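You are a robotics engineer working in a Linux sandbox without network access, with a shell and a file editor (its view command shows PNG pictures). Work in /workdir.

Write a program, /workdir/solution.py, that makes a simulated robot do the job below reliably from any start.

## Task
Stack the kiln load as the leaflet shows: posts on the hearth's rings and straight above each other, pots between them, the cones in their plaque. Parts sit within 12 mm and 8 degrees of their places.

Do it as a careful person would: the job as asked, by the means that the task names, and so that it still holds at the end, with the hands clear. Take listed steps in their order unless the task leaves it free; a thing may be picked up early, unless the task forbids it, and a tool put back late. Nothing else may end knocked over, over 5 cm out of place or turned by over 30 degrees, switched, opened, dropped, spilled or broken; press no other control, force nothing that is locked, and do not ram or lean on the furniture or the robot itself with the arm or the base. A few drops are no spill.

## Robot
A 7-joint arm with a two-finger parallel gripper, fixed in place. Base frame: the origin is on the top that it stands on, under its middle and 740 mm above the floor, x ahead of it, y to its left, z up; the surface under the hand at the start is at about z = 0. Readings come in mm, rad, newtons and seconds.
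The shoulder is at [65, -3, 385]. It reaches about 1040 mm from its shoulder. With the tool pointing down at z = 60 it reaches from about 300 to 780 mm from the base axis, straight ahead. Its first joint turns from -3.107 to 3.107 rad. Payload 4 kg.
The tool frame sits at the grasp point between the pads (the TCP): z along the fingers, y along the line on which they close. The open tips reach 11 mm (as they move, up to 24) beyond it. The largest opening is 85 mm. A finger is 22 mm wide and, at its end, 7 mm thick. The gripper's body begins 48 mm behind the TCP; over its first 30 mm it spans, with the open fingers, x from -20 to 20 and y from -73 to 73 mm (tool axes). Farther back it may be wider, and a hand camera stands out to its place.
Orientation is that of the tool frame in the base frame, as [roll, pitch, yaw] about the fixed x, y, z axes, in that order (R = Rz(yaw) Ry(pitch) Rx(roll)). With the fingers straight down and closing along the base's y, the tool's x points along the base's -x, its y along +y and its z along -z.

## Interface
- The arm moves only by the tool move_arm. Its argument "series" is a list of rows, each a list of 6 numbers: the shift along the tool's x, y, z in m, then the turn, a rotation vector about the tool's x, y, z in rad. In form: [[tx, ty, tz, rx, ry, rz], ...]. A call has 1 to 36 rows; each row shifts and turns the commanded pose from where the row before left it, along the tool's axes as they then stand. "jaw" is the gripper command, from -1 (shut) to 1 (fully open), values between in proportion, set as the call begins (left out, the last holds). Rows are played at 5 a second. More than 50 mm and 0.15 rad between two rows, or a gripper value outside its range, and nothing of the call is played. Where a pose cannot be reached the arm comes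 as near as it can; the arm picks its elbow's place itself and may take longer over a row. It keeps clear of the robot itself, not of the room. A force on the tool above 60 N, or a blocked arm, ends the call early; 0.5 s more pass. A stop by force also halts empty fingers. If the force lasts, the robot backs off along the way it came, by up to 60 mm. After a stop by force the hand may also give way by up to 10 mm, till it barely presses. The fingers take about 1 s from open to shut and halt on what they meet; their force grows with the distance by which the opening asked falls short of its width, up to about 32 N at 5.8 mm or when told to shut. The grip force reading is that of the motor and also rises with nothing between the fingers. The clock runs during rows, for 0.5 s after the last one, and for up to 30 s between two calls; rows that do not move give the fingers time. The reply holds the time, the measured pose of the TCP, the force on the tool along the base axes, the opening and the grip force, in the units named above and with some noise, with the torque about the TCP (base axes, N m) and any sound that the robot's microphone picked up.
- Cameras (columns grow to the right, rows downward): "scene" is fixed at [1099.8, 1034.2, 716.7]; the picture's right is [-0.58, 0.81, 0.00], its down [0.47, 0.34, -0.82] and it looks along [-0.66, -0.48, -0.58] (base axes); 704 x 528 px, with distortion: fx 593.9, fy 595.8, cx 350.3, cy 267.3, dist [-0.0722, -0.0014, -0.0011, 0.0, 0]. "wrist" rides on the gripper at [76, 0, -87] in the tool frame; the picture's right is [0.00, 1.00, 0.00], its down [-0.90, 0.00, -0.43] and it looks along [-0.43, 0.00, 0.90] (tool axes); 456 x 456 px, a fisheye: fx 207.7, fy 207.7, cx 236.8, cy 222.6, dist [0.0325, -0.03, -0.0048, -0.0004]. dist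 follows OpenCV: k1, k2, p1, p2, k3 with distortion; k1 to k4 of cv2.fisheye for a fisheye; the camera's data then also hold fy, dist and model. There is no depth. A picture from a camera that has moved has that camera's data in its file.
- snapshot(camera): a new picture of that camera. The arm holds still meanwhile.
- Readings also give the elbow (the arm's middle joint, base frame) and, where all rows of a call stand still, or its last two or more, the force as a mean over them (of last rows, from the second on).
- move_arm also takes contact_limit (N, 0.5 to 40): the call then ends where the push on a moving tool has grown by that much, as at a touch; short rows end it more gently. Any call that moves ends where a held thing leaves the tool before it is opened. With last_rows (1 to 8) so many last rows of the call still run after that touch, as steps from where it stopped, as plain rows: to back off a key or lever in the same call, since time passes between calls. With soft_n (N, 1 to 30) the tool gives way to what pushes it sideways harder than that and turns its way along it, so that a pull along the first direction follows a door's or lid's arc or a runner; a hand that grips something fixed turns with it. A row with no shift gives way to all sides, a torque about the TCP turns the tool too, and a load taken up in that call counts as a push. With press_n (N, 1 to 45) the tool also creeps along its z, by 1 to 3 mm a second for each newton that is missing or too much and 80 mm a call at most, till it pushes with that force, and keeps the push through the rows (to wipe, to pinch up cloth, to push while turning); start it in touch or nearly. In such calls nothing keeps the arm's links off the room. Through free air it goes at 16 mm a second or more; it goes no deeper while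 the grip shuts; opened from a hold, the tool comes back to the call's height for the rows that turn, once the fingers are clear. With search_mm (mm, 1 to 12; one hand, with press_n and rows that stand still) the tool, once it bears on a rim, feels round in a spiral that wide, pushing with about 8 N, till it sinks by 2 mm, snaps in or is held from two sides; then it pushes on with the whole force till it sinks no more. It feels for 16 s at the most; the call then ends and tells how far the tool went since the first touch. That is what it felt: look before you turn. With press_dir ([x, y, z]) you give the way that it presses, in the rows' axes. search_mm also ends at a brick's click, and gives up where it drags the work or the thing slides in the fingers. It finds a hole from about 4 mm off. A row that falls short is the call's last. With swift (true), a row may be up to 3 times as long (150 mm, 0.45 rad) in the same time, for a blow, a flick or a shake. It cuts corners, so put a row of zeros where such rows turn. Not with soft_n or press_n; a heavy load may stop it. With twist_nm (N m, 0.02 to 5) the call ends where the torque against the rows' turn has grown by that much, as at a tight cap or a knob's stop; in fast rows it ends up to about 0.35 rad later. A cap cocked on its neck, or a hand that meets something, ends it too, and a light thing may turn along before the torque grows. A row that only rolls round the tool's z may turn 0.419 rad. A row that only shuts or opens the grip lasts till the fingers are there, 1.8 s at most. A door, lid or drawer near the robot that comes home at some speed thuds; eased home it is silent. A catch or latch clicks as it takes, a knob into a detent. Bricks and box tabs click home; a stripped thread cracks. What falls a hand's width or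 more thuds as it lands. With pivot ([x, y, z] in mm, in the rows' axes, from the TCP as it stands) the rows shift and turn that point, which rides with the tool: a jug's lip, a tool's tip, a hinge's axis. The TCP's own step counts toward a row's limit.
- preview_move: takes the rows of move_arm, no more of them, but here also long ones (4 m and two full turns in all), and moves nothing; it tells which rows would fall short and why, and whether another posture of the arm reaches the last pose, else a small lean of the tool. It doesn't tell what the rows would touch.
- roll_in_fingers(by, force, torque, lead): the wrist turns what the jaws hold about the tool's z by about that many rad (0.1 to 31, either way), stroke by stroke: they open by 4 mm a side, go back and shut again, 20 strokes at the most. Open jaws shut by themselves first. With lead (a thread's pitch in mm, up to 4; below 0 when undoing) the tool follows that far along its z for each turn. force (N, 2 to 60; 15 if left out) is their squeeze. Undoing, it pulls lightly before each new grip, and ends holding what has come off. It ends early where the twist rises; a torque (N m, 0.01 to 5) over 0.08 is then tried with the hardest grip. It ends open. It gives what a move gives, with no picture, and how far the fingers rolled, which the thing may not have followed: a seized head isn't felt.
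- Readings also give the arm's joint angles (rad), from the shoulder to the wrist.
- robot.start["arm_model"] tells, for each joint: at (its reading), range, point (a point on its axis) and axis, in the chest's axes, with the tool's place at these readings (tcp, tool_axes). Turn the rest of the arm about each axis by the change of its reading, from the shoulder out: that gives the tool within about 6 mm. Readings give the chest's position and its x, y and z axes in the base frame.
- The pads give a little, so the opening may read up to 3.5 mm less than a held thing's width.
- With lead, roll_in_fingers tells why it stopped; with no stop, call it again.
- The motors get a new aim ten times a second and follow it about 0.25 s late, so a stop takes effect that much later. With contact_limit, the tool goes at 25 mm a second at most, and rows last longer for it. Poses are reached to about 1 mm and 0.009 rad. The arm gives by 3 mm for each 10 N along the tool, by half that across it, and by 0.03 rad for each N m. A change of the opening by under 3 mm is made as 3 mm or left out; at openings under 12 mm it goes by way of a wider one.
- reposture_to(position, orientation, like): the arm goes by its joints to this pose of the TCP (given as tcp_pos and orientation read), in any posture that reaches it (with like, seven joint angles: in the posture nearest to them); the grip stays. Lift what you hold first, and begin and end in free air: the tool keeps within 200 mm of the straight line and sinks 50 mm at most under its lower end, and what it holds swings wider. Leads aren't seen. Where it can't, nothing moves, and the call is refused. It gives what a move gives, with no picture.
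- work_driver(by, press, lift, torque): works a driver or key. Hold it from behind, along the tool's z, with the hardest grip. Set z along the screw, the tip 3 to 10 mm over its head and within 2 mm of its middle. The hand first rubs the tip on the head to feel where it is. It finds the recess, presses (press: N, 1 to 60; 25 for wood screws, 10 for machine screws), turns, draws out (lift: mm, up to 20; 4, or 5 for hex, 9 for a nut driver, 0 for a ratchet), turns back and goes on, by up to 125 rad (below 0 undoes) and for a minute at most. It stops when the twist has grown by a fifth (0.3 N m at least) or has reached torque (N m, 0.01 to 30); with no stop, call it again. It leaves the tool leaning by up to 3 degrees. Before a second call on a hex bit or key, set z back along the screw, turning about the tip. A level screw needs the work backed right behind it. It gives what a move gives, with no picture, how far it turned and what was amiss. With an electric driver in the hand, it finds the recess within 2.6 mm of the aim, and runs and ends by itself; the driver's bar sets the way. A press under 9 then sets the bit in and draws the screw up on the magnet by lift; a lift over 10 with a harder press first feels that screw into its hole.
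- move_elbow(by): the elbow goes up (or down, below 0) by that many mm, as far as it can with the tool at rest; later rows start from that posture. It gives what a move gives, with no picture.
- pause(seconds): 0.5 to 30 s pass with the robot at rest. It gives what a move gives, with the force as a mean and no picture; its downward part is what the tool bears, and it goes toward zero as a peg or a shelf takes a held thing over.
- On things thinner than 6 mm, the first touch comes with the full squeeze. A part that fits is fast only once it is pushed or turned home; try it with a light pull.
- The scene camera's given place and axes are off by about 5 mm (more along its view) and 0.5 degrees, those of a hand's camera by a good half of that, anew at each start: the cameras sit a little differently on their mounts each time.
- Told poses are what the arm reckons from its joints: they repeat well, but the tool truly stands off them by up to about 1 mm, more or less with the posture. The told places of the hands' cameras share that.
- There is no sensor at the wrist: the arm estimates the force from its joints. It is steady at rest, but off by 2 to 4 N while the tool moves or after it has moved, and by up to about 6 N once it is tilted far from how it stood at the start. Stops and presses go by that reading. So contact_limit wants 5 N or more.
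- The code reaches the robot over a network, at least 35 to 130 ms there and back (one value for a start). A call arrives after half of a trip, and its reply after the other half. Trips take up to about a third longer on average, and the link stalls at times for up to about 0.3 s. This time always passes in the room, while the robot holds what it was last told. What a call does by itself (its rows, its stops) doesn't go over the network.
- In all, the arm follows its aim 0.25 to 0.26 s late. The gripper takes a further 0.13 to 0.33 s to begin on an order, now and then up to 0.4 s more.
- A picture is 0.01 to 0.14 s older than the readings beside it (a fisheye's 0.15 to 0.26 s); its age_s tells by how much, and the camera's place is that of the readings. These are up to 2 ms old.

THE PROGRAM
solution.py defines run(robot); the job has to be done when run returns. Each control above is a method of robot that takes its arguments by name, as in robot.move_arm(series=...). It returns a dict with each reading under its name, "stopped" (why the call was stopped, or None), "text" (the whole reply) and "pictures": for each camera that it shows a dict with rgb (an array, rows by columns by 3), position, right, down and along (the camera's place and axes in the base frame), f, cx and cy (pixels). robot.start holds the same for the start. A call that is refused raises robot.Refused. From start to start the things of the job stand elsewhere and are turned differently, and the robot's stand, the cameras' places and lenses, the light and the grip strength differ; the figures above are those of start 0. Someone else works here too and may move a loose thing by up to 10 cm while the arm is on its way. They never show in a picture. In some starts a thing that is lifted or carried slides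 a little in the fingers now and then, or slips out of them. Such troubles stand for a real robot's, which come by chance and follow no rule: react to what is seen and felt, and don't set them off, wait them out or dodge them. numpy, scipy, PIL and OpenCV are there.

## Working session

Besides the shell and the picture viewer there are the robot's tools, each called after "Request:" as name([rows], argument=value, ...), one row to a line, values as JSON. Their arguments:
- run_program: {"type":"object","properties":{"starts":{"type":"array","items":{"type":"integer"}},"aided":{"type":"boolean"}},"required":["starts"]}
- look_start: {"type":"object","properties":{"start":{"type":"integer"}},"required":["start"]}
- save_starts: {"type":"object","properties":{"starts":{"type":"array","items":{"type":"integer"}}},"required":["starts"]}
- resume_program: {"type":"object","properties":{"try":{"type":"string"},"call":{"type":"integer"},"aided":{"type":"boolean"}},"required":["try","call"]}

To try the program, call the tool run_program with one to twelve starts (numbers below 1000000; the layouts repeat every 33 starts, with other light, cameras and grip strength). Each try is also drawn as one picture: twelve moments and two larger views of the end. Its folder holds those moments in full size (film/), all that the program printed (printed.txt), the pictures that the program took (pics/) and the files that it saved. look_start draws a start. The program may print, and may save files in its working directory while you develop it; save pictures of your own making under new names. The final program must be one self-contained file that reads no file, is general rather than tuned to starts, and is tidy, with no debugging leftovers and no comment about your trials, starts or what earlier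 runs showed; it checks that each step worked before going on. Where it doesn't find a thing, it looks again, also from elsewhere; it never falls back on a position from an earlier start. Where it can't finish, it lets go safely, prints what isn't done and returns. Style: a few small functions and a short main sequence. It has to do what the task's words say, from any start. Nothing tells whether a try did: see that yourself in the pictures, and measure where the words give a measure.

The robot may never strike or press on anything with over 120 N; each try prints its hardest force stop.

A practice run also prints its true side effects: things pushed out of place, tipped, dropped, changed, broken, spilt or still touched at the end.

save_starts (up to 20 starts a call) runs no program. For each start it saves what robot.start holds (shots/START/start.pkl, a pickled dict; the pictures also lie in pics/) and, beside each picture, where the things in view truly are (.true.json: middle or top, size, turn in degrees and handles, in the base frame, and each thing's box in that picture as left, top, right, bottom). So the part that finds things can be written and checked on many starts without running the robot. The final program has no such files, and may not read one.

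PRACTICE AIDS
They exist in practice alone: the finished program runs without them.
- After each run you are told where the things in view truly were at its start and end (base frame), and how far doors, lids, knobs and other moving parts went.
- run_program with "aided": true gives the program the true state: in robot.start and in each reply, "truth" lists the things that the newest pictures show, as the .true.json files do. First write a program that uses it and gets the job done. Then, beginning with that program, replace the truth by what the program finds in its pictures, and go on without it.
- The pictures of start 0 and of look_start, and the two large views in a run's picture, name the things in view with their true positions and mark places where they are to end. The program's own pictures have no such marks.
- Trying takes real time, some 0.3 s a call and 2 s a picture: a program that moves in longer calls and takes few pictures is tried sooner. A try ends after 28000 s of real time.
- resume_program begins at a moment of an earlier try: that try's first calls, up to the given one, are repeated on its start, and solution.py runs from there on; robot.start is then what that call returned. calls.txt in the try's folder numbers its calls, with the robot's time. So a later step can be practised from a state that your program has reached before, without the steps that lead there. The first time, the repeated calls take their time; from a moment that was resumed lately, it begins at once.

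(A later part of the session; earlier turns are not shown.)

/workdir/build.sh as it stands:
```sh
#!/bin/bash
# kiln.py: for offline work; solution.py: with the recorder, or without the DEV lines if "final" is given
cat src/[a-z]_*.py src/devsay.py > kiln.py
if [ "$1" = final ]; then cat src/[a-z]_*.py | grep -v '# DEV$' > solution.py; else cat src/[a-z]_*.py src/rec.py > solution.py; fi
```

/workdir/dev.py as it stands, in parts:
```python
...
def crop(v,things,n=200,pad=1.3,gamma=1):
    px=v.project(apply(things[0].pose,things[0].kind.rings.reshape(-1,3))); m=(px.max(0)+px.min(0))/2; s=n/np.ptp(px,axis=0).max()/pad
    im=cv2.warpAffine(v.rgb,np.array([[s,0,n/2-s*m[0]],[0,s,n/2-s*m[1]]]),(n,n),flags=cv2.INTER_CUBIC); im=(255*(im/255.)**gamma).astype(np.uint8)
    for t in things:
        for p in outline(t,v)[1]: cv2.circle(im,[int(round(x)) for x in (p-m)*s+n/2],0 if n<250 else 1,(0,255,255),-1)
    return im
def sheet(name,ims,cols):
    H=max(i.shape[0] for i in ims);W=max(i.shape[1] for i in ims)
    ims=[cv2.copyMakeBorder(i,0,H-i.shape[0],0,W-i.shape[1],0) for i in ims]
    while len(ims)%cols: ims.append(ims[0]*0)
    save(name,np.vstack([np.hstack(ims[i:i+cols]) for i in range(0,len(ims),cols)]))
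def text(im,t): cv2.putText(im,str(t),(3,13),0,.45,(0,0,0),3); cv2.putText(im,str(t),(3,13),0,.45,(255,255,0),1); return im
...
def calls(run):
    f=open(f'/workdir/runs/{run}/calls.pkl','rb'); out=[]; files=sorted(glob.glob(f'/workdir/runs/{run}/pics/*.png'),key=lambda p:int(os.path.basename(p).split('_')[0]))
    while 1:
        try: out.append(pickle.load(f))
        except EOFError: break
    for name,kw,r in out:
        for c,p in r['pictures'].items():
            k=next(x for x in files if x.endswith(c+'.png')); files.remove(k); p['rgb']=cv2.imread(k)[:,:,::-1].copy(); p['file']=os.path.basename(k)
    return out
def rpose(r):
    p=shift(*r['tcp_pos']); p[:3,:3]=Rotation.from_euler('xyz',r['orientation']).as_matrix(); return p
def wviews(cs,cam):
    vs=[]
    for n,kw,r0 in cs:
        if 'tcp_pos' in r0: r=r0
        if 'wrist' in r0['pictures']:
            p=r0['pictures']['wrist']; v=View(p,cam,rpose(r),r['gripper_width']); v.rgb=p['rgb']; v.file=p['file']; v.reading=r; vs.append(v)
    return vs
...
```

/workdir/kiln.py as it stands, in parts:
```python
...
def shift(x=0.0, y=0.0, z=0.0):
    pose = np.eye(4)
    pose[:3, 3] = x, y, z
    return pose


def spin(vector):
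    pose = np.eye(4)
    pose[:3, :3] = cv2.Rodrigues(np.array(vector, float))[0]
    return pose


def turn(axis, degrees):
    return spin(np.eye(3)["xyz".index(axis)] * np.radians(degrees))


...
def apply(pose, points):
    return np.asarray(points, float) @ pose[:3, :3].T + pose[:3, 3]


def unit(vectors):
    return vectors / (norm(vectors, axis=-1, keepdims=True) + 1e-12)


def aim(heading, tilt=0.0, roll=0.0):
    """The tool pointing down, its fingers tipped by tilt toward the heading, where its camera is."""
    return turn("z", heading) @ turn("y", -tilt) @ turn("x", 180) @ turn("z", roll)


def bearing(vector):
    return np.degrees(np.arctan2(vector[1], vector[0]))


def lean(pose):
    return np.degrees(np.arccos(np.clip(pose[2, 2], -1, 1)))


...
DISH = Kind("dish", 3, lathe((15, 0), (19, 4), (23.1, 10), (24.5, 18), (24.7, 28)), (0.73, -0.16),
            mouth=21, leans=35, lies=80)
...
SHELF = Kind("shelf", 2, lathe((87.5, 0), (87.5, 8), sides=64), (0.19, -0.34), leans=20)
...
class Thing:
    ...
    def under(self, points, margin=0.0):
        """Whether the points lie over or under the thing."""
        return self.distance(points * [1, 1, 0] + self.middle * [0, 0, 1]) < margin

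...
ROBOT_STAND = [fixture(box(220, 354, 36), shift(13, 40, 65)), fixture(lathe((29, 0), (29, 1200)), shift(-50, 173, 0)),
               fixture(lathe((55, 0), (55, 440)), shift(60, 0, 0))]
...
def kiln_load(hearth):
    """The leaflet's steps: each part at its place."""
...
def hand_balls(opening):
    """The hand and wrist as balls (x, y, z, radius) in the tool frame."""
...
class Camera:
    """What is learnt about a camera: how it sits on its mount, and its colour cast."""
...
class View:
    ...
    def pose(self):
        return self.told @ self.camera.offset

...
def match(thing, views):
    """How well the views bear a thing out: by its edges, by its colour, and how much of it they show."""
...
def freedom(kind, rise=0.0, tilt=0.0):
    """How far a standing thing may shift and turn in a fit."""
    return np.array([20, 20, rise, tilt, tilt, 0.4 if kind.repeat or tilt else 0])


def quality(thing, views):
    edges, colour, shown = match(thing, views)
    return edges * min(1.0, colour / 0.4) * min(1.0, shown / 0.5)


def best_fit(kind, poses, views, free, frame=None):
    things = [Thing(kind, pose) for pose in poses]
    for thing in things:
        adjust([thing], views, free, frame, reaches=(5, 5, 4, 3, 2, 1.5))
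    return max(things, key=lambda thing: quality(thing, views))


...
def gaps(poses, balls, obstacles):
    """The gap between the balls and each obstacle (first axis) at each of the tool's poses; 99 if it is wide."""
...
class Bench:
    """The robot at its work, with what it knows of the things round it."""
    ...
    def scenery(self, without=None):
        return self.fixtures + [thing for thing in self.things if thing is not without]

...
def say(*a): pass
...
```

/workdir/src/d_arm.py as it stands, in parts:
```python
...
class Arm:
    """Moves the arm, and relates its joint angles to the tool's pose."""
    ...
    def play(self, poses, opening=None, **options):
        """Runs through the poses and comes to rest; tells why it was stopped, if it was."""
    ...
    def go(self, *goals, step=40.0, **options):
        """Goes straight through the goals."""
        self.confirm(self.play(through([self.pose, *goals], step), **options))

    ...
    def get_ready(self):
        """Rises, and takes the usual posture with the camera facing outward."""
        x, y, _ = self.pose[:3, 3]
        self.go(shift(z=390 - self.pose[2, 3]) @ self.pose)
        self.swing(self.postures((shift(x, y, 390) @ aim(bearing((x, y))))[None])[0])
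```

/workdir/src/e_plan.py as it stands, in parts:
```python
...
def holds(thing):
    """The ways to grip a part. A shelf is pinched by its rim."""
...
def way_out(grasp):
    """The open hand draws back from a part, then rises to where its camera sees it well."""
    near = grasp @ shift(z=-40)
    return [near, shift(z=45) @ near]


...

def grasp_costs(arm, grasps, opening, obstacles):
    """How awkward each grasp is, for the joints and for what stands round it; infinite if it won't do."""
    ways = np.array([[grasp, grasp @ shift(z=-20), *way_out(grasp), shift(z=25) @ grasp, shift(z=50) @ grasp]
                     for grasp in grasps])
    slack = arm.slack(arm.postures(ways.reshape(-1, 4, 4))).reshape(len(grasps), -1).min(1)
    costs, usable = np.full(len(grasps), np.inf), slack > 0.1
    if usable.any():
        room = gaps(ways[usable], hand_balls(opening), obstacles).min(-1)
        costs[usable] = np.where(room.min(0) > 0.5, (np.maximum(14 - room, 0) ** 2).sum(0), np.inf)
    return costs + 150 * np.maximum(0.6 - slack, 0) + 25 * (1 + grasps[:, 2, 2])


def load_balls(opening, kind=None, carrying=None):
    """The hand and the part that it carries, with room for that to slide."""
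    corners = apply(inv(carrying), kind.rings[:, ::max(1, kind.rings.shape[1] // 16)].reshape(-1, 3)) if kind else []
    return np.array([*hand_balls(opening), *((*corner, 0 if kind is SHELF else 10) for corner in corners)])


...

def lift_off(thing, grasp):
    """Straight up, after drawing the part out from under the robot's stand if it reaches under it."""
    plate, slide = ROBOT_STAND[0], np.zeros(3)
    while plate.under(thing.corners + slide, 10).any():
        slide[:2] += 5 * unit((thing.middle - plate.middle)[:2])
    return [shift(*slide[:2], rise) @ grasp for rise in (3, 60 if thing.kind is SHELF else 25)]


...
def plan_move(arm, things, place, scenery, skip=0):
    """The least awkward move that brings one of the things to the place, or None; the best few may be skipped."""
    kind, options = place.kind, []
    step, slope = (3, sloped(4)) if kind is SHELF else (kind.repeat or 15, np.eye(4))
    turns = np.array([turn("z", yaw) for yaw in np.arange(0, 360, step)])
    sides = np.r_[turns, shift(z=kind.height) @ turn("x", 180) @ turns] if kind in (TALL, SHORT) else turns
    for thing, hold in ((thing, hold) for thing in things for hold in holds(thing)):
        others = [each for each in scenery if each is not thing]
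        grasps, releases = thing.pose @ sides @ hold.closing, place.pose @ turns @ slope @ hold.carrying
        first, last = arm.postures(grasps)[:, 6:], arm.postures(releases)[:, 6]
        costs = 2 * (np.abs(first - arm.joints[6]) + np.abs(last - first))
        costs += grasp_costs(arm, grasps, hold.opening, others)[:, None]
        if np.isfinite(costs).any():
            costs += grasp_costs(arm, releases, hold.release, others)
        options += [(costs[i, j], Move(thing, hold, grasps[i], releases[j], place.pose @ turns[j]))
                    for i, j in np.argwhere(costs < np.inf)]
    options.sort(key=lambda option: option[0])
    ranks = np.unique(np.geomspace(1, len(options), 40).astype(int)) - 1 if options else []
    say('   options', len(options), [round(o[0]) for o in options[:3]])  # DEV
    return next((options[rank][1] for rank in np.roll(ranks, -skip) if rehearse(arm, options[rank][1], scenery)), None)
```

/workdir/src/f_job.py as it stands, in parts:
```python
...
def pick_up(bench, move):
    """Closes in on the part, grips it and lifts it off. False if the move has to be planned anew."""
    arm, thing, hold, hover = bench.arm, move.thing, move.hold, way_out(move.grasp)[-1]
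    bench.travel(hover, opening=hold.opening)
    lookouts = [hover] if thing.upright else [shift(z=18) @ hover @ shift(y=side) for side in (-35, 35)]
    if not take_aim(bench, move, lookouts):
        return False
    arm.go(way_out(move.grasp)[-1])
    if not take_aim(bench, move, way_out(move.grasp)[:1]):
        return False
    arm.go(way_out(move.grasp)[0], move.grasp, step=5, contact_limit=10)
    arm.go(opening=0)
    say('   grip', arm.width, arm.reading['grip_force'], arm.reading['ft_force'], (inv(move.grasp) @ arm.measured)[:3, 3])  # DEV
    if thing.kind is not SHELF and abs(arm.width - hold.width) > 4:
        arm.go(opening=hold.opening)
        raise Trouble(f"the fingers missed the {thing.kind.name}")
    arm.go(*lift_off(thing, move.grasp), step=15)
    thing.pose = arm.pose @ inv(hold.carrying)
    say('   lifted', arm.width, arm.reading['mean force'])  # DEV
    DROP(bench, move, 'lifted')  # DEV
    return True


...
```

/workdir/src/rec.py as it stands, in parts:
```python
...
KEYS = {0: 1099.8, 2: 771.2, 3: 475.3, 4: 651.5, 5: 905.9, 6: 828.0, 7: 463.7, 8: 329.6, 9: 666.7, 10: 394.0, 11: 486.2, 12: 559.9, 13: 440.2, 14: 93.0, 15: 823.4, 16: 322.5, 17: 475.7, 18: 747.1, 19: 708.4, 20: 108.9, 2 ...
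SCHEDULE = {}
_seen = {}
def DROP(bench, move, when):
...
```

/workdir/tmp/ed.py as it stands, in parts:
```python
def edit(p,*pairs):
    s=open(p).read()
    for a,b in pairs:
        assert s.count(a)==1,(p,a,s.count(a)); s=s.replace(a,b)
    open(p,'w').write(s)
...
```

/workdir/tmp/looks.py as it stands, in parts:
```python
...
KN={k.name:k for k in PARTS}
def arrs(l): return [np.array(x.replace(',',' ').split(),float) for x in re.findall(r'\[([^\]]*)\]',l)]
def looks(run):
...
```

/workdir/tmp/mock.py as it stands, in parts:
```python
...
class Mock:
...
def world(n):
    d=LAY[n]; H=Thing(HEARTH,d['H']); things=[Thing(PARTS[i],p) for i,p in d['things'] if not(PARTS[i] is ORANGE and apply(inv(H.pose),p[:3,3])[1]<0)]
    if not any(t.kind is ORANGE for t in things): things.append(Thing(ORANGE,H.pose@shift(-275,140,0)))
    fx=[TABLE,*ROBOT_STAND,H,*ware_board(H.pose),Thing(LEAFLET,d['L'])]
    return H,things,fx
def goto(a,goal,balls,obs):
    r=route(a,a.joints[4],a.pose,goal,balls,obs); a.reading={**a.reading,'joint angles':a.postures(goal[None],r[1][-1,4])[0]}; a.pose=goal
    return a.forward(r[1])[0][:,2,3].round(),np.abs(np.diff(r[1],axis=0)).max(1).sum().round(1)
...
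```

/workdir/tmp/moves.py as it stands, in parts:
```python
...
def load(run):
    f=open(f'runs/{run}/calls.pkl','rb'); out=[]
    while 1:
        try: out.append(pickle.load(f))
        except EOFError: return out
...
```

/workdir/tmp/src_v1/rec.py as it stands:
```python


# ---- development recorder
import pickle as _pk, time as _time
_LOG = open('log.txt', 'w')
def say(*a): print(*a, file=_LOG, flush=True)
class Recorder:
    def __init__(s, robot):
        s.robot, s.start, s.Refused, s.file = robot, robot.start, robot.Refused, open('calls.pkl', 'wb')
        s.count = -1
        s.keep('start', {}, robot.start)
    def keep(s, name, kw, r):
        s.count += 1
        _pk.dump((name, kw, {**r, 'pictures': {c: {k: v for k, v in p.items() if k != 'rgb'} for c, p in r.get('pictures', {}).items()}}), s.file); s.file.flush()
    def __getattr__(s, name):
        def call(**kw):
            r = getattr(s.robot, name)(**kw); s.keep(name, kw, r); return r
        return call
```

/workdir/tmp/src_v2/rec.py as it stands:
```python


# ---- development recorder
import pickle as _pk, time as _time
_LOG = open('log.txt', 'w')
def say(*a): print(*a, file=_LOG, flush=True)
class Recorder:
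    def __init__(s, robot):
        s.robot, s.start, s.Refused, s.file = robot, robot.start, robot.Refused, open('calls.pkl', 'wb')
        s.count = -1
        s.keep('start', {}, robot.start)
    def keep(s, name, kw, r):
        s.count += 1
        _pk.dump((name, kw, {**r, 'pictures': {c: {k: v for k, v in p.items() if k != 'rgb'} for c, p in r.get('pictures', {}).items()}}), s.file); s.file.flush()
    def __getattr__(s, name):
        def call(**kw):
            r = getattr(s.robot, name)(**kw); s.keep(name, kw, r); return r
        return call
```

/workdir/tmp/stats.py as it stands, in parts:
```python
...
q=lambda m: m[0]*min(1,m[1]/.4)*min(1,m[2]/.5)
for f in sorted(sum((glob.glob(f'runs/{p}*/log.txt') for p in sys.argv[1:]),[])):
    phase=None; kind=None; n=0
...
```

```bash
cd /workdir; cat > tmp/shelves.py <<'E'
from dev import *
import re,sys
for d in sorted(sum((glob.glob(f'runs/{p}*/') for p in sys.argv[1:]),[])):
    L=open(d+'log.txt').read().split('\n'); cs=[]; f=open(d+'calls.pkl','rb')
    while 1:
        try: cs.append(pickle.load(f))
        except EOFError: break
    rel=[i for i,(n,kw,r) in enumerate(cs) if abs(kw.get('jaw',9)-(42/42.5-1))<1e-6 and cs[i-1][2].get('gripper_width',99)<10 and lean(rpose(r))<110]
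    k=0
    for i,l in enumerate(L):
        if l.startswith('   from shelf'):
            blk=[]
            for m in L[i+1:]:
                if m.startswith('STEP'): break
                blk.append(m)
            t=[j for j,m in enumerate(blk) if m.startswith('   touch')]
            if not t or k>=len(rel): continue
            A=[np.array(x.split(),float) for x in re.findall(r'\[([^\]]*)\]',l)]
            rf=[m for m in blk[t[-1]:] if m.startswith('   refit shelf')]
            if not rf: k+=1; continue
            off=np.array(re.findall(r'\[([^\]]*)\]',rf[0])[0].split(),float)[:2]
            p=rpose(cs[rel[k]][2]); 
            g=next(j for j in range(rel[k],0,-1) if cs[j][1].get('jaw')==-1); pg=rpose(cs[g][2]); k+=1
            az=bearing(-p[:3,2]); loc=apply(turn('z',-az),[*off,0])[:2]
            print(d[5:-1].replace('start',''),A[0].round(),int(A[1][2]),'gaz',round(bearing(-pg[:3,2])),'raz',round(az),'off',off.round(1),'out/side',loc.round(1))
E
python tmp/shelves.py 019 021 022
```

```text
019_116 [800. 379.  52.] 108 gaz -105 raz 177 off [ 3.1 -0.4] out/side [-3.1  0.2]
019_116 [101. 379.  52.] 156 gaz -27 raz 174 off [ 2.5 -0.2] out/side [-2.5 -0. ]
019_117 [798. 379.  52.] 108 gaz -105 raz 177 off [-0.4 -3.5] out/side [0.2 3.6]
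019_117 [100. 379.  52.] 156 gaz -27 raz 177 off [-1.6 -3.7] out/side [1.3 3.8]
019_118 [797. 380.  52.] 108 gaz 159 raz 177 off [-0.7  1.4] out/side [ 0.7 -1.4]
019_118 [ 98. 379.  52.] 156 gaz -27 raz 177 off [-6.6  0.2] out/side [6.6 0.2]
019_118 [440. 400. 156.] 156 gaz 177 raz 177 off [0.7 0.2] out/side [-0.7 -0.2]
019_119 [799. 380.  52.] 108 gaz 165 raz 177 off [ 0.8 -0. ] out/side [-0.9  0. ]
019_119 [100. 382.  52.] 156 gaz -27 raz 177 off [-0.7  0. ] out/side [0.7 0. ]
019_120 [800. 381.  52.] 108 gaz 159 raz 177 off [-1.1 -1. ] out/side [1. 1.]
019_120 [101. 382.  52.] 156 gaz -27 raz 174 off [ 0.1 -0.7] out/side [-0.1  0.7]
019_121 [800. 381.  52.] 108 gaz -108 raz 177 off [-2.  -1.9] out/side [1.9 2. ]
019_121 [100. 381.  52.] 156 gaz -27 raz 174 off [-0.7 -0. ] out/side [0.7 0.1]
019_122 [800. 380.  52.] 108 gaz 165 raz 177 off [-0.2 -2.4] out/side [0.1 2.4]
019_122 [101. 380.  52.] 156 gaz -27 raz 174 off [ 0.7 -1.3] out/side [-0.9  1.2]
019_123 [799. 380.  52.] 108 gaz 165 raz 177 off [ 0.8 -0.6] out/side [-0.9  0.6]
019_123 [101. 380.  52.] 156 gaz -27 raz 177 off [-0.6 -2.4] out/side [0.5 2.4]
019_124 [799. 379.  52.] 108 gaz -105 raz 177 off [ 1.6 -1.9] out/side [-1.7  1.9]
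019_124 [101. 379.  52.] 156 gaz -27 raz 174 off [ 1.9 -3.6] out/side [-2.3  3.3]
019_126 [750. 380.  52.] 108 gaz -105 raz 177 off [-0.9 -0.9] out/side [0.9 0.9]
019_126 [ 51. 380.  52.] 156 gaz -21 raz 174 off [-0.2  0. ] out/side [ 0.2 -0. ]
021_1001 [801. 378.  52.] 108 gaz -105 raz 177 off [ 3.2 -1.7] out/side [-3.3  1.5]
021_1001 [102. 379.  52.] 156 gaz -27 raz 174 off [ 3.1 -2.2] out/side [-3.3  1.9]
021_103 [799. 280.  52.] 108 gaz 156 raz 174 off [-1.5  0.3] out/side [ 1.5 -0.1]
021_103 [100. 279.  52.] 156 gaz -18 raz 177 off [-1.2  2. ] out/side [ 1.4 -1.9]
021_125 [799. 382.  52.] 108 gaz 159 raz 177 off [0.5 0.8] out/side [-0.4 -0.8]
021_125 [ 99. 381.  52.] 156 gaz -27 raz 177 off [-0.9  0.2] out/side [ 0.9 -0.2]
021_127 [799. 381.  52.] 108 gaz -108 raz 177 off [-1.5 -6.1] out/side [1.1 6.2]
021_127 [448. 395. 108.] 108 gaz 171 raz 177 off [ 0.3 -0.6] out/side [-0.4  0.5]
021_127 [100. 381.  52.] 156 gaz -27 raz 177 off [-1.7  1.8] out/side [ 1.8 -1.7]
021_128 [800. 283.  52.] 108 gaz 156 raz 177 off [0.8 1.7] out/side [-0.7 -1.7]
021_128 [101. 281.  52.] 156 gaz -18 raz 177 off [-0.2  7. ] out/side [ 0.6 -7. ]
021_128 [450. 309. 156.] 156 gaz -180 raz 177 off [-0.4 -0. ] out/side [0.3 0.1]
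021_129 [799. 379.  52.] 108 gaz 159 raz 177 off [-1.6  0. ] out/side [1.6 0.1]
021_129 [100. 379.  52.] 156 gaz -27 raz 177 off [-0.4 -2.7] out/side [0.3 2.7]
021_133 [800. 381.  52.] 108 gaz -105 raz 177 off [ 0.3 -0.5] out/side [-0.4  0.4]
021_133 [101. 381.  52.] 156 gaz -27 raz 177 off [1.5 0.1] out/side [-1.5 -0.2]
022_1005 [ 764. -367.   52.] 108 gaz 162 raz 132 off [ 1.4 -0.6] out/side [-1.4 -0.7]
022_1005 [269. 127.  52.] 156 gaz -63 raz 129 off [0.1 1.2] out/side [ 0.9 -0.9]
022_1008 [799. 380.  52.] 108 gaz -105 raz 177 off [ 3.6 -2.3] out/side [-3.7  2.1]
022_1008 [101. 380.  52.] 156 gaz -27 raz 177 off [ 1.6 -0.9] out/side [-1.6  0.8]
022_1012 [799. 381.  52.] 108 gaz -108 raz 177 off [-1.6 -0.6] out/side [1.6 0.7]
022_1012 [101. 381.  52.] 156 gaz -27 raz 174 off [-0.4  0.9] out/side [ 0.5 -0.9]
022_1019 [800. 282.  52.] 108 gaz 156 raz 177 off [-0.5  0.3] out/side [ 0.5 -0.3]
022_1019 [101. 281.  52.] 156 gaz -18 raz 174 off [-0.1  4.6] out/side [ 0.6 -4.5]
022_102 [700. 381.  52.] 108 gaz -102 raz 177 off [ 1.6 -0.7] out/side [-1.6  0.6]
022_102 [  2. 381.  52.] 156 gaz -12 raz 174 off [ 2.4 -0.4] out/side [-2.4  0.2]
022_112 [748. 379.  52.] 108 gaz -93 raz 177 off [-2.  -2.4] out/side [1.9 2.5]
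022_112 [ 50. 379.  52.] 156 gaz -21 raz 177 off [-3.1  0.6] out/side [ 3.1 -0.4]
022_114 [ 763. -366.   52.] 108 gaz 162 raz 132 off [ 0.1 -0.8] out/side [-0.6  0.5]
022_114 [268. 128.  52.] 156 gaz -63 raz 132 off [-2.5  3.1] out/side [ 3.9 -0.2]
022_115 [801. 380.  52.] 108 gaz 159 raz 177 off [-2.4  0.9] out/side [ 2.5 -0.7]
022_115 [102. 380.  52.] 156 gaz -27 raz 174 off [ 0.4 -0. ] out/side [-0.4  0. ]
022_128 [800. 283.  52.] 108 gaz 156 raz 177 off [0.8 1.2] out/side [-0.7 -1.2]
022_128 [101. 281.  52.] 156 gaz -18 raz 177 off [-0.7  6.4] out/side [ 1.  -6.4]
022_128 [449. 309. 156.] 156 gaz -180 raz 177 off [ 0.8 -0.6] out/side [-0.9  0.5]
022_130 [750. 332.  52.] 108 gaz -105 raz 177 off [ 2.7 -0.6] out/side [-2.7  0.4]
022_130 [ 52. 330.  52.] 156 gaz -12 raz 174 off [ 3.2 -0.7] out/side [-3.2  0.4]
022_131 [800. 281.  52.] 108 gaz 156 raz 177 off [-0.2  1. ] out/side [ 0.3 -1. ]
022_131 [101. 281.  52.] 156 gaz -18 raz 177 off [-0.7  3. ] out/side [ 0.9 -3. ]
```

```bash
cd /workdir; cat > tmp/t3.py <<'E'
from dev import *
import re
run='022_start1019'; cs=calls(run); cam=Camera()
l=next(l for l in open(f'runs/{run}/log.txt') if l.startswith('hearth')); A=[np.array(x.split(),float) for x in re.findall(r'\[([^\]]*)\]',l)]
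cam.offset=shift(*A[1])@spin(A[2]/1000); cam.cast=A[3]
vs=wviews(cs,cam); ims=[]
for v in vs:
    t=Thing(DISH,shift(404.6,276.6,116))
    if v.reading['clock']<480: continue
    m=match(t,[v])
    if m[2]>.5:
        s=best_fit(DISH,[t.pose],[v],freedom(DISH))
        if quality(s,[v])>.35: print(v.file,v.reading['clock'],s.pose[:2,3],np.array(match(s,[v])),np.array(v.reading['tcp_pos']))
E
python tmp/t3.py; grep -n "picture" runs/022_start1019/log.txt | sed -n '44,62p' | tr '\n' ';'
```

```text
299_wrist.png 482.0 [405.27 277.6 ] [0.88 0.97 0.73] [504.9 284.5 229.3]
256:   picture 265 t 492.6;258:   picture 268 t 495.6;262:   picture 288 t 540.8;267:   picture 292 t 547.0;269:   picture 295 t 550.0;274:   picture 306 t 572.3;279:   picture 310 t 579.4;281:   picture 313 t 582.4;286:   picture 324 t 606.9;291:   picture 328 t 613.4;293:   picture 331 t 616.3;298:   picture 342 t 639.5;303:   picture 346 t 645.4;305:   picture 349 t 648.5;310:   picture 360 t 672.5;315:   picture 364 t 677.8;317:   picture 367 t 680.7;322:   picture 378 t 703.0;328:   picture 382 t 710.3;
```

```bash
cd /workdir; cat > tmp/t3.py <<'E'
from dev import *
import re
run='022_start1019'; cs=calls(run); cam=Camera()
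l=next(l for l in open(f'runs/{run}/log.txt') if l.startswith('hearth')); A=[np.array(x.split(),float) for x in re.findall(r'\[([^\]]*)\]',l)]
cam.offset=shift(*A[1])@spin(A[2]/1000); cam.cast=A[3]
vs=wviews(cs,cam); ims=[]
for v in vs:
    t=Thing(DISH,shift(404.6,276.6,116))
    if not 440<v.reading['clock']<545: continue
    m=match(t,[v])
    if m[2]>.3:
        s=best_fit(DISH,[t.pose],[v],freedom(DISH))
        print(v.file,v.reading['clock'],s.pose[:2,3],np.array(match(s,[v])),np.array(v.reading['tcp_pos']))
        ims.append(text(crop(v,[t],220,2.2),v.file))
sheet('a',ims,6)
for i in range(268,289):
    n,kw,r=cs[i]
    if 'tcp_pos' in r: print(i,n,r['clock'],np.array(r['tcp_pos']),r['gripper_width'],r['ft_force'],r['stopped'],[l for l in r['text'].split('\n') if 'sound' in l or 'hear' in l])
E
python tmp/t3.py; cat runs/022_start1019/printed.txt
```

```text
279_wrist.png 451.0 [404.64 276.61] [0.95 0.98 1.  ] [415.7 269.  229.6]
299_wrist.png 482.0 [405.27 277.6 ] [0.88 0.97 0.73] [504.9 284.5 229.3]
329_wrist.png 540.8 [409.13 280.32] [0.02 0.19 1.  ] [450.4 281.9 271.8]
269 move_arm 498.7 [177.4 256.1  58.1] 39.1 [1.1, -0.5, 0.1] None []
270 move_arm 500.1 [176.9 256.5  61. ] 20.8 [1.6, -0.9, 7.0] None []
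271 move_arm 501.7 [176.9 256.5  60.9] 20.8 [1.6, -0.8, 7.0] None []
272 move_arm 504.0 [190.1 293.7 118.7] 8.1 [-2.1, 3.1, 1.0] None []
273 move_arm 506.3 [190.9 293.7 240.5] 8.1 [2.2, 0.4, -1.9] None []
274 reposture_to 508.3 [208.9 262.1 236.7] 8.1 [1.1, 2.4, -2.4] None []
275 reposture_to 510.4 [278.1 302.  280.4] 8.1 [0.3, 0.7, -1.6] None []
276 reposture_to 513.0 [350.4 232.  255.2] 8.1 [0.6, -0.7, -1.7] None []
277 reposture_to 515.6 [365.3 310.6 215.6] 8.1 [-0.6, -0.4, -1.3] None []
278 move_arm 516.8 [365.5 310.4 200.5] 8.1 [0.9, -1.8, -2.9] None []
279 move_arm 522.8 [366.2 310.6 166.4] 8.1 [1.7, -2.7, 1.9] None []
280 move_arm 524.0 [366.  310.5 171.3] 8.1 [1.4, -2.0, -2.0] None []
281 move_arm 525.5 [366.1 310.5 171.7] 42.5 [0.3, -0.4, 0.7] None []
282 move_arm 527.7 [326.3 314.5 219.4] 42.5 [1.1, -2.4, 0.4] None []
283 move_arm 528.9 [326.3 314.7 229.6] 42.5 [0.4, -1.0, 0.5] None []
284 reposture_to 532.0 [364.4 278.2 240.7] 42.5 [0.9, -0.8, 1.6] None []
285 reposture_to 535.0 [388.3 298.2 250.1] 42.5 [-1.9, -0.6, 1.7] None []
286 reposture_to 538.8 [450.4 281.9 271.8] 42.5 [-1.1, -1.6, 0.7] None []
287 move_arm 540.8 [450.4 281.9 271.8] 85.2 [-0.9, -1.7, 0.8] None []
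The kiln load is stacked.
```

View /workdir/tmp/a.png

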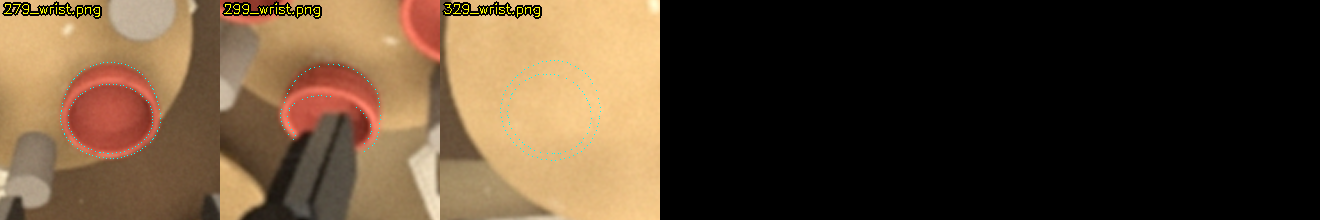

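```bash
cd /workdir; cp -r src tmp/src_v4; cat > tmp/e1.py <<'E'
from ed import edit
edit('src/e_plan.py',
('''def grasp_costs(arm, grasps, opening, obstacles):
    """How awkward each grasp is, for the joints and for what stands round it; infinite if it won't do."""
    ways = np.array([[grasp, grasp @ shift(z=-20), *way_out(grasp), shift(z=25) @ grasp, shift(z=50) @ grasp]
                     for grasp in grasps])
''','''def grasp_costs(arm, grasps, opening, obstacles, slide=np.eye(4)):
    """How awkward each grasp is, for the joints and for what stands round it; infinite if it won't do."""
    ways = np.array([[grasp, grasp @ shift(z=-20), *way_out(grasp), *(shift(z=rise) @ slide @ grasp for rise in (3, 25, 50))]
                     for grasp in grasps])
'''),
('''def lift_off(thing, grasp):
    """Straight up, after drawing the part out from under the robot's stand if it reaches under it."""
    plate, slide = ROBOT_STAND[0], np.zeros(3)
    while plate.under(thing.corners + slide, 10).any():
        slide[:2] += 5 * unit((thing.middle - plate.middle)[:2])
    return [shift(*slide[:2], rise) @ grasp for rise in (3, 60 if thing.kind is SHELF else 25)]
''','''def draw_out(thing):
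    """The shift that brings a part out from under the robot's stand, if it reaches under it."""
    plate, slide = ROBOT_STAND[0], np.zeros(3)
    while plate.under(thing.corners + slide, 10).any():
        slide[:2] += 5 * unit((thing.middle - plate.middle)[:2])
    return shift(*slide)


def lift_off(thing, grasp):
    return [shift(z=rise) @ draw_out(thing) @ grasp for rise in (3, 60 if thing.kind is SHELF else 25)]
'''),
('grasp_costs(arm, grasps, hold.opening, others)[:, None]','grasp_costs(arm, grasps, hold.opening, others, draw_out(thing))[:, None]'))
edit('src/f_job.py',('''    arm.go(opening=0)
    say(''','''    arm.play([], opening=0)
    say('''))
edit('src/d_arm.py',('''        """Rises, and takes the usual posture with the camera facing outward."""
        x, y, _ = self.pose[:3, 3]
        self.go(shift(z=390 - self.pose[2, 3]) @ self.pose)
''','''        """Rises, clear of the pole, and takes the usual posture with the camera facing outward."""
        x, y, z = apply(turn("z", min(60 - bearing(self.pose[:3, 3]), 0)), self.pose[:3, 3])
        self.go(shift(x, y, 390) @ shift(*-self.pose[:3, 3]) @ self.pose)
'''))
E
PYTHONPATH=. python tmp/e1.py; ./build.sh; export OMP_NUM_THREADS=1; cat > tmp/t4.py <<'E'
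import sys; sys.path.insert(0,'tmp')
from mock import *
for n in map(int,sys.argv[1:]):
    H,things,fx=world(n); a=Arm(Mock(n)); load=kiln_load(H.pose); done=[]
    goto(a,H.pose@shift(0,0,260)@aim(45,15),load_balls(85),fx+things)
    for place in load[:13]:
        sp=[t for t in things if t.kind is place.kind and t not in done]; t=max(sp,key=lambda t:norm(t.pose[:2,3])); t.pose=place.pose; done.append(t)
    t=next(t for t in things if t.kind is SHELF and t not in done); others=[o for o in fx+things if o is not t]
    print(n,t.pose[:3,3],draw_out(t)[:2,3])
    for hi,hold in enumerate(holds(t)):
        az=np.arange(-60,100,3); grasps=np.array([t.pose@turn('z',y-bearing(t.pose[:3,0]))@hold.closing for y in az])
        c0=grasp_costs(a,grasps,hold.opening,others); c1=grasp_costs(a,grasps,hold.opening,others,draw_out(t))
        print('  ',hi,[(int(y),round(p),round(q) if q<1e9 else None) for y,p,q in zip(az,c0,c1) if p<1e9])
E
PYTHONPATH=. python tmp/t4.py 4 29 32
```

```text
Traceback (most recent call last):
  File "/workdir/tmp/t4.py", line 2, in <module>
    from mock import *
  File "/workdir/tmp/mock.py", line 2, in <module>
    from dev import *
  File "/workdir/dev.py", line 1, in <module>
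    from kiln import *
  File "/workdir/kiln.py", line 6, in <module>
    import cv2
ModuleNotFoundError: No module named 'cv2'
```

```bash
cd /workdir; echo $PYTHONPATH; export OMP_NUM_THREADS=1; python tmp/t4.py 4 29 32
```

```text
4 [100. 280.  52.] [13.63 37.61]
   0 [(-39, 117, 109), (-36, 51, 42), (-33, 45, 35), (-30, 38, 59), (-27, 32, 189), (-24, 75, None), (21, 134, 134), (24, 54, 54), (27, 58, 58), (30, 62, 62), (33, 66, 66), (36, 71, 71), (39, 77, 78), (42, 79, 94), (45, 82, 103), (48, 85, 112), (51, 89, 171), (54, 165, None)]
   1 [(-48, 157, 151), (-45, 86, 79), (-42, 77, 70), (-39, 71, 63), (-36, 65, 57), (-33, 58, 50), (-30, 50, 42), (-27, 43, 46), (-24, 37, 85), (-21, 52, 146), (-18, 181, 295), (-9, 167, 194), (-6, 174, 262), (0, 251, None), (3, 103, None), (6, 187, None), (15, 170, 170), (18, 51, 51), (21, 29, 29), (24, 33, 33), (27, 37, 37), (30, 41, 41), (33, 46, 46), (36, 51, 51), (39, 54, 54), (42, 58, 58), (45, 62, 62), (48, 64, 65), (51, 67, 123), (54, 73, None), (57, 170, None), (72, 310, None), (75, 262, None), (93, 160, None), (96, 117, None), (99, 133, None)]
   2 [(-39, 117, 109), (-36, 51, 42), (-33, 45, 35), (-30, 38, 28), (-27, 32, 22), (-24, 26, 17), (-21, 19, 104), (-18, 17, None), (-15, 24, None), (-12, 328, None), (30, 156, 156), (33, 66, 66), (36, 70, 70), (39, 74, 76), (42, 78, 94), (45, 82, 103), (48, 89, 112), (51, 92, 171), (54, 165, None)]
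   3 [(-48, 194, 187), (-45, 86, 79), (-42, 77, 70), (-39, 71, 63), (-36, 65, 57), (-33, 58, 50), (-30, 50, 42), (-27, 43, 35), (-24, 37, 29), (-21, 31, 23), (-18, 25, 18), (-15, 19, 66), (-12, 17, 129), (-9, 18, 158), (-6, 54, 206), (-3, 96, None), (0, 101, None), (3, 103, None), (6, 264, None), (18, 140, 162), (21, 215, 215), (27, 119, 119), (30, 42, 42), (33, 46, 46), (36, 51, 51), (39, 54, 54), (42, 58, 58), (45, 62, 62), (48, 64, 65), (51, 67, 123), (54, 73, None), (57, 170, None), (72, 310, None), (75, 262, None), (93, 160, None), (96, 117, None), (99, 133, None)]
29 [100. 280.  52.] [13.63 37.61]
   0 [(-39, 233, 224), (-36, 51, 42), (-33, 45, 35), (-30, 38, 59), (-27, 32, 189), (-24, 75, None), (21, 134, 134), (24, 54, 54), (27, 58, 58), (30, 62, 62), (33, 66, 66), (36, 71, 71), (39, 77, 77), (42, 78, 79), (45, 82, 82), (48, 85, 90), (51, 90, 148), (54, 168, None)]
   1 [(-45, 107, 100), (-42, 77, 70), (-39, 71, 64), (-36, 65, 57), (-33, 58, 50), (-30, 50, 42), (-27, 43, 46), (-24, 37, 85), (-21, 52, 146), (-18, 181, 295), (-9, 167, 194), (-6, 174, 262), (0, 251, None), (3, 103, None), (6, 187, None), (15, 170, 170), (18, 51, 51), (21, 29, 29), (24, 33, 33), (27, 37, 37), (30, 41, 41), (33, 46, 46), (36, 51, 51), (39, 54, 54), (42, 57, 58), (45, 62, 62), (48, 64, 65), (51, 66, 121), (54, 73, None), (57, 165, None), (72, 340, None), (90, 130, None), (93, 143, 287)]
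   2 [(-39, 233, 224), (-36, 51, 42), (-33, 45, 35), (-30, 38, 28), (-27, 32, 22), (-24, 26, 17), (-21, 19, 104), (-18, 17, None), (-15, 24, None), (-12, 328, None), (30, 156, 156), (33, 66, 66), (36, 70, 70), (39, 74, 74), (42, 78, 78), (45, 82, 82), (48, 89, 90), (51, 92, 147), (54, 163, None)]
   3 [(-45, 107, 100), (-42, 77, 70), (-39, 71, 64), (-36, 65, 57), (-33, 58, 50), (-30, 50, 42), (-27, 43, 35), (-24, 37, 29), (-21, 31, 23), (-18, 25, 18), (-15, 19, 66), (-12, 17, 129), (-9, 18, 158), (-6, 54, 206), (-3, 96, None), (0, 101, None), (3, 103, None), (6, 264, None), (18, 140, 161), (21, 214, 214), (27, 119, 119), (30, 41, 41), (33, 46, 46), (36, 51, 51), (39, 54, 54), (42, 57, 58), (45, 62, 62), (48, 64, 65), (51, 66, 121), (54, 73, None), (57, 165, None), (72, 340, None), (90, 130, None), (93, 143, 287)]
32 [100. 280.  52.] [13.63 37.61]
   0 [(-36, 51, 42), (-33, 44, 35), (-30, 38, 59), (-27, 32, 189), (-24, 75, None), (21, 134, 134), (24, 54, 54), (27, 58, 58), (30, 62, 62), (33, 66, 66), (36, 71, 71), (39, 77, 78), (42, 78, 93), (45, 82, 103), (48, 85, 112), (51, 90, 175), (54, 169, None)]
   1 [(-42, 103, 96), (-39, 71, 63), (-36, 65, 57), (-33, 58, 49), (-30, 50, 42), (-27, 43, 46), (-24, 37, 85), (-21, 52, 146), (-18, 181, 295), (-9, 167, 194), (-6, 174, 262), (0, 251, None), (3, 103, None), (6, 187, None), (15, 170, 170), (18, 51, 51), (21, 29, 29), (24, 33, 33), (27, 37, 37), (30, 41, 41), (33, 46, 46), (36, 51, 51), (39, 54, 54), (42, 57, 58), (45, 62, 62), (48, 64, 65), (51, 67, 127), (54, 74, None), (57, 173, None), (72, 300, None), (75, 238, 346), (93, 251, None)]
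   2 [(-27, 65, 55), (-24, 26, 17), (-21, 19, 104), (-18, 17, None), (-15, 24, None), (-12, 328, None), (30, 156, 156), (33, 66, 66), (36, 70, 70), (39, 74, 75), (42, 78, 93), (45, 82, 103), (48, 89, 112), (51, 92, 175), (54, 169, None)]
   3 [(-42, 138, 131), (-33, 207, 199), (-30, 70, 62), (-27, 43, 35), (-24, 37, 29), (-21, 31, 23), (-18, 25, 18), (-15, 19, 66), (-12, 17, 129), (-9, 18, 158), (-6, 54, 206), (-3, 96, None), (0, 101, None), (3, 103, None), (6, 264, None), (18, 140, 162), (21, 215, 215), (27, 119, 119), (30, 41, 41), (33, 46, 46), (36, 51, 51), (39, 54, 54), (42, 57, 58), (45, 62, 62), (48, 64, 65), (51, 67, 127), (54, 74, None), (57, 173, None), (72, 300, None), (75, 238, 346), (93, 251, None)]
```

```bash
cd /workdir; cat >> src/rec.py <<'E'

_state = {}
_init, _play, _pick = Bench.__init__, Arm.play, pick_up
def _init2(s, robot): _init(s, robot); _state['bench'] = s
def pick_up(bench, move): _state['move'] = move; return _pick(bench, move)
def _play2(s, poses, opening=None, **k):
    b, m = _state['bench'], _state.get('move')
    obs = b.scenery(m.thing if m else None)
    g = gaps(np.array([s.pose] + poses), hand_balls(s.width if not opening else opening), obs).min(1)
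    if g.min() < 2: say('   GAP', round(g.min(), 1), obs[g.argmin()].kind.name, 'with', m and m.thing.kind.name, 'call', b.robot.count + 1)
    return _play(s, poses, opening, **k)
Bench.__init__, Arm.play = _init2, _play2
E
./build.sh; export OMP_NUM_THREADS=1; (timeout 500 python tmp/startup.py 1017 1009 1008 16 3 1000 15 5 6 > tmp/su.txt 2>&1 &  timeout 500 python tmp/mock.py 4 29 32 3 16 > tmp/mo.txt 2>&1; wait); cat tmp/su.txt tmp/mo.txt; cat tmp/rec_drops.py | grep -A22 "^SCHEDULE"
```

```text
1017 [412. 407.] 0 [0.73 0.22 0.89] 4 25 4
1009 [453. 406.] 0 [0.67 0.09 0.89] 4 25 4
1008 [449. 396.] 0 [0.61 0.14 0.84] 4 25 4
16 [460. 397.] 0 [0.7  0.16 0.87] 4 26 4
3 [356. 405.] 0 [0.68 0.14 0.91] 4 24 4
1000 [457. 395.] 0 [0.64 0.1  0.86] 4 26 4
15 [ 522. -104.] -45 [0.61 0.06 0.85] 4 28 4
5 [455. 399.] 0 [0.64 0.18 0.91] 4 28 4
6 [449. 407.] 0 [0.68 0.18 0.88] 4 29 4
4 16s shelf at [800. 280.] tilt 62/86 az 156/177 gap 12/5 tries 1 r[] [178. 189. 194.]; shelf at [100. 280.] tilt 62/86 az 336/177 gap 12/4 tries 1 r[] [237. 282. 214.]
29 12s shelf at [800. 280.] tilt 62/86 az 156/177 gap 12/5 tries 1 r[] [178. 189. 194.]; shelf at [100. 280.] tilt 62/86 az 336/177 gap 12/4 tries 1 r[] [237. 282. 217.]; vase at [838. 450.] tilt 45/45 az 195/135 gap 46/46 tries 1 r[] 
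32 11s shelf at [800. 280.] tilt 62/86 az 156/177 gap 12/5 tries 1 r[] [178. 189. 194.]; dish at [404. 521.] tilt 13/45 az 270/315 gap 13/13 tries 1 r[] ; shelf at [100. 280.] tilt 62/86 az 336/177 gap 12/4 tries 1 r[] [237. 282. 239.]; vase at [825. 440.] tilt 45/45 az 180/135 gap 46/46 tries 1 r[] 
3 17s shelf at [700. 380.] tilt 62/86 az 258/177 gap 13/5 tries 1 r[] [260. 341. 281.]; shelf at [  0. 380.] tilt 55/86 az 351/177 gap 12/4 tries 1 r[] [215. 264. 223.]; vase at [725. 561.] tilt 45/45 az 195/315 gap 46/22 tries 1 r[] 
16 17s shelf at [800. 380.] tilt 62/86 az 159/177 gap 12/5 tries 1 r[] [178. 187. 192.]; dish at [181. 284.] tilt 11/45 az 339/315 gap 14/10 tries 1 r[] ; shelf at [100. 380.] tilt 62/86 az 333/177 gap 12/4 tries 1 r[] [219. 273. 255.]
SCHEDULE = {
 0: {('tall post','lifted',1): dict(tilt=40), ('vase','lifted',1): dict(tilt=50)},
 9: {('cup','lifted',1): dict(tilt=65), ('short post','lifted',1): dict(tilt=55)},
 11: {('tall post','carried',2): dict(down=15, tilt=40), ('dish','lifted',1): dict(tilt=65)},
 5: {('cup','carried',2): dict(by=(22, 10, 0)), ('short post','carried',3): dict(down=15, tilt=55)},
 7: {('shelf','carried',1): dict(off=(8, 6, 0)), ('shelf','carried',3): dict(off=(-7, -7, 0)), ('vase','carried',2): dict(down=15, tilt=50)},
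 3: {('yellow cone','lifted',1): dict(tilt=30), ('plaque','carried',1): dict(down=30, tilt=15, by=(10, -15, 0))},
}
_seen = {}
def DROP(bench, move, when):
    n = {v: k for k, v in KEYS.items()}.get(round(float(bench.robot.start['pictures']['scene']['position'][0]), 1))
    key = move.thing.kind.name, when
    _seen[key] = _seen.get(key, 0) + 1
    how = SCHEDULE.get(n, {}).get((*key, _seen[key]))
    if not how: return
    arm = bench.arm; say('DROP', n, key, how)
    if 'off' in how: move.release = shift(*how['off']) @ move.release; return
    if 'down' in how: arm.go(shift(z=how['down']) @ move.release)
    arm.go(shift(*how.get('by', (0, 0, 0))) @ arm.pose)
    arm.go(arm.pose @ turn('y', how.get('tilt', 0)), step=20)
    arm.go(opening=move.hold.opening); arm.go(shift(z=60) @ arm.pose); arm.go(opening=0)
_run = run
def run(robot):
```

```bash
cd /workdir; for f in runs/01[4-9]*/log.txt runs/02*/log.txt; do awk -v f=$(echo $f | cut -d/ -f2) '/^   lifted/{n++} /^   from/{k=$2" "$3} /^DROP/{print f, "DROP", n, k} /^TROUBLE/{print f, n, $0} /^   touch/{gsub(/[\[\]]/," "); if ($4>4 && k !~ /shelf/) print f, n, "slide", k, $4}' $f; done | grep -v "^017" | grep -v "not where it was [0-9]" | cut -c1-110
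```

```text
014_start7 12 slide [237.39 407.8 7.22
015_start10 4 TROUBLE the fingers missed the cup 96
015_start11 20 slide purple cone 5.9
015_start11 20 slide purple cone 6.1
015_start11 20 slide purple cone 6.2
015_start12 15 TROUBLE the shelf is not held as it should be 292
015_start3 4 TROUBLE stopped in row 5: the held thing left the tool; the commanded pose is now the measured on
015_start3 15 slide vase [568.79 5.65
015_start4 9 TROUBLE stopped in row 3: the force on the tool changed by as much as was asked; the commanded po
015_start6 19 TROUBLE a yellow cone has moved 384
015_start7 6 TROUBLE stopped in row 4: the held thing left the tool; the commanded pose is now the measured on
015_start8 11 TROUBLE the fingers missed the dish 228
016_start12 9 TROUBLE the held thing left the tool; the commanded pose is now the measured one 182
019_start115  TROUBLE no tall post was found that can be brought to its place 0
019_start117 18 TROUBLE the yellow cone did not come to stand 410
019_start119 11 TROUBLE the fingers missed the dish 236
019_start121 8 slide short post 6.22
019_start121 10 slide short post 5.15
019_start125  TROUBLE no tall post was found that can be brought to its place 0
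021_start102  TROUBLE no tall post was found that can be brought to its place 2
021_start102  TROUBLE no tall post was found that can be brought to its place 3
021_start102  TROUBLE no tall post was found that can be brought to its place 4
021_start102  TROUBLE no tall post was found that can be brought to its place 5
021_start102  TROUBLE no tall post was found that can be brought to its place 6
021_start112  TROUBLE no tall post was found that can be brought to its place 2
021_start112  TROUBLE no tall post was found that can be brought to its place 3
021_start112  TROUBLE no tall post was found that can be brought to its place 4
021_start112  TROUBLE no tall post was found that can be brought to its place 5
021_start112  TROUBLE no tall post was found that can be brought to its place 6
021_start114  TROUBLE no tall post was found that can be brought to its place 3
021_start114  TROUBLE no tall post was found that can be brought to its place 4
021_start114  TROUBLE no tall post was found that can be brought to its place 5
021_start114  TROUBLE no tall post was found that can be brought to its place 6
021_start114  TROUBLE no tall post was found that can be brought to its place 7
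021_start125 16 TROUBLE the arm fell short 319
021_start125 17 TROUBLE the arm fell short 357
021_start125 22 slide purple cone 6.5
021_start125 22 slide purple cone 6.1
021_start125 22 slide purple cone 6.4
021_start127 19 TROUBLE the yellow cone is not where it was put 407
021_start128 16 TROUBLE the vase is not where it was put 335
021_start128 18 TROUBLE the plaque is not where it was put 388
021_start128 18 TROUBLE no plaque was found that can be brought to its place 421
021_start128 18 TROUBLE no plaque was found that can be brought to its place 455
021_start128 18 TROUBLE no plaque was found that can be brought to its place 489
021_start128 18 TROUBLE no plaque was found that can be brought to its place 523
021_start129 1 slide tall post 14.52
021_start129 14 TROUBLE stopped in row 5: the held thing left the tool; the commanded pose is now the measured
021_start130  TROUBLE no tall post was found that can be brought to its place 2
021_start130  TROUBLE no tall post was found that can be brought to its place 3
021_start130  TROUBLE no tall post was found that can be brought to its place 4
021_start130  TROUBLE no tall post was found that can be brought to its place 5
021_start130  TROUBLE no tall post was found that can be brought to its place 6
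021_start131  TROUBLE no tall post was found that can be brought to its place 2
021_start131  TROUBLE no tall post was found that can be brought to its place 3
021_start131  TROUBLE no tall post was found that can be brought to its place 4
021_start131  TROUBLE no tall post was found that can be brought to its place 5
021_start131  TROUBLE no tall post was found that can be brought to its place 6
021_start133 18 slide yellow cone 7.4
022_start114 17 TROUBLE stopped in row 4: the held thing left the tool; the commanded pose is now the measured
022_start130 6 TROUBLE the arm fell short 162
```

```bash
cd /workdir; python - <<'E'
import re
s=open('tmp/rec_drops.py').read(); sch=s[s.index('SCHEDULE = {'):s.index('_seen = {}')]
r=open('src/rec.py').read(); open('tmp/rec_plain.py','w').write(r); open('src/rec.py','w').write(r.replace('SCHEDULE = {}\n',sch))
E
./build.sh; python -c "import solution" ; rm -f log.txt
```

```text
(no output)
```

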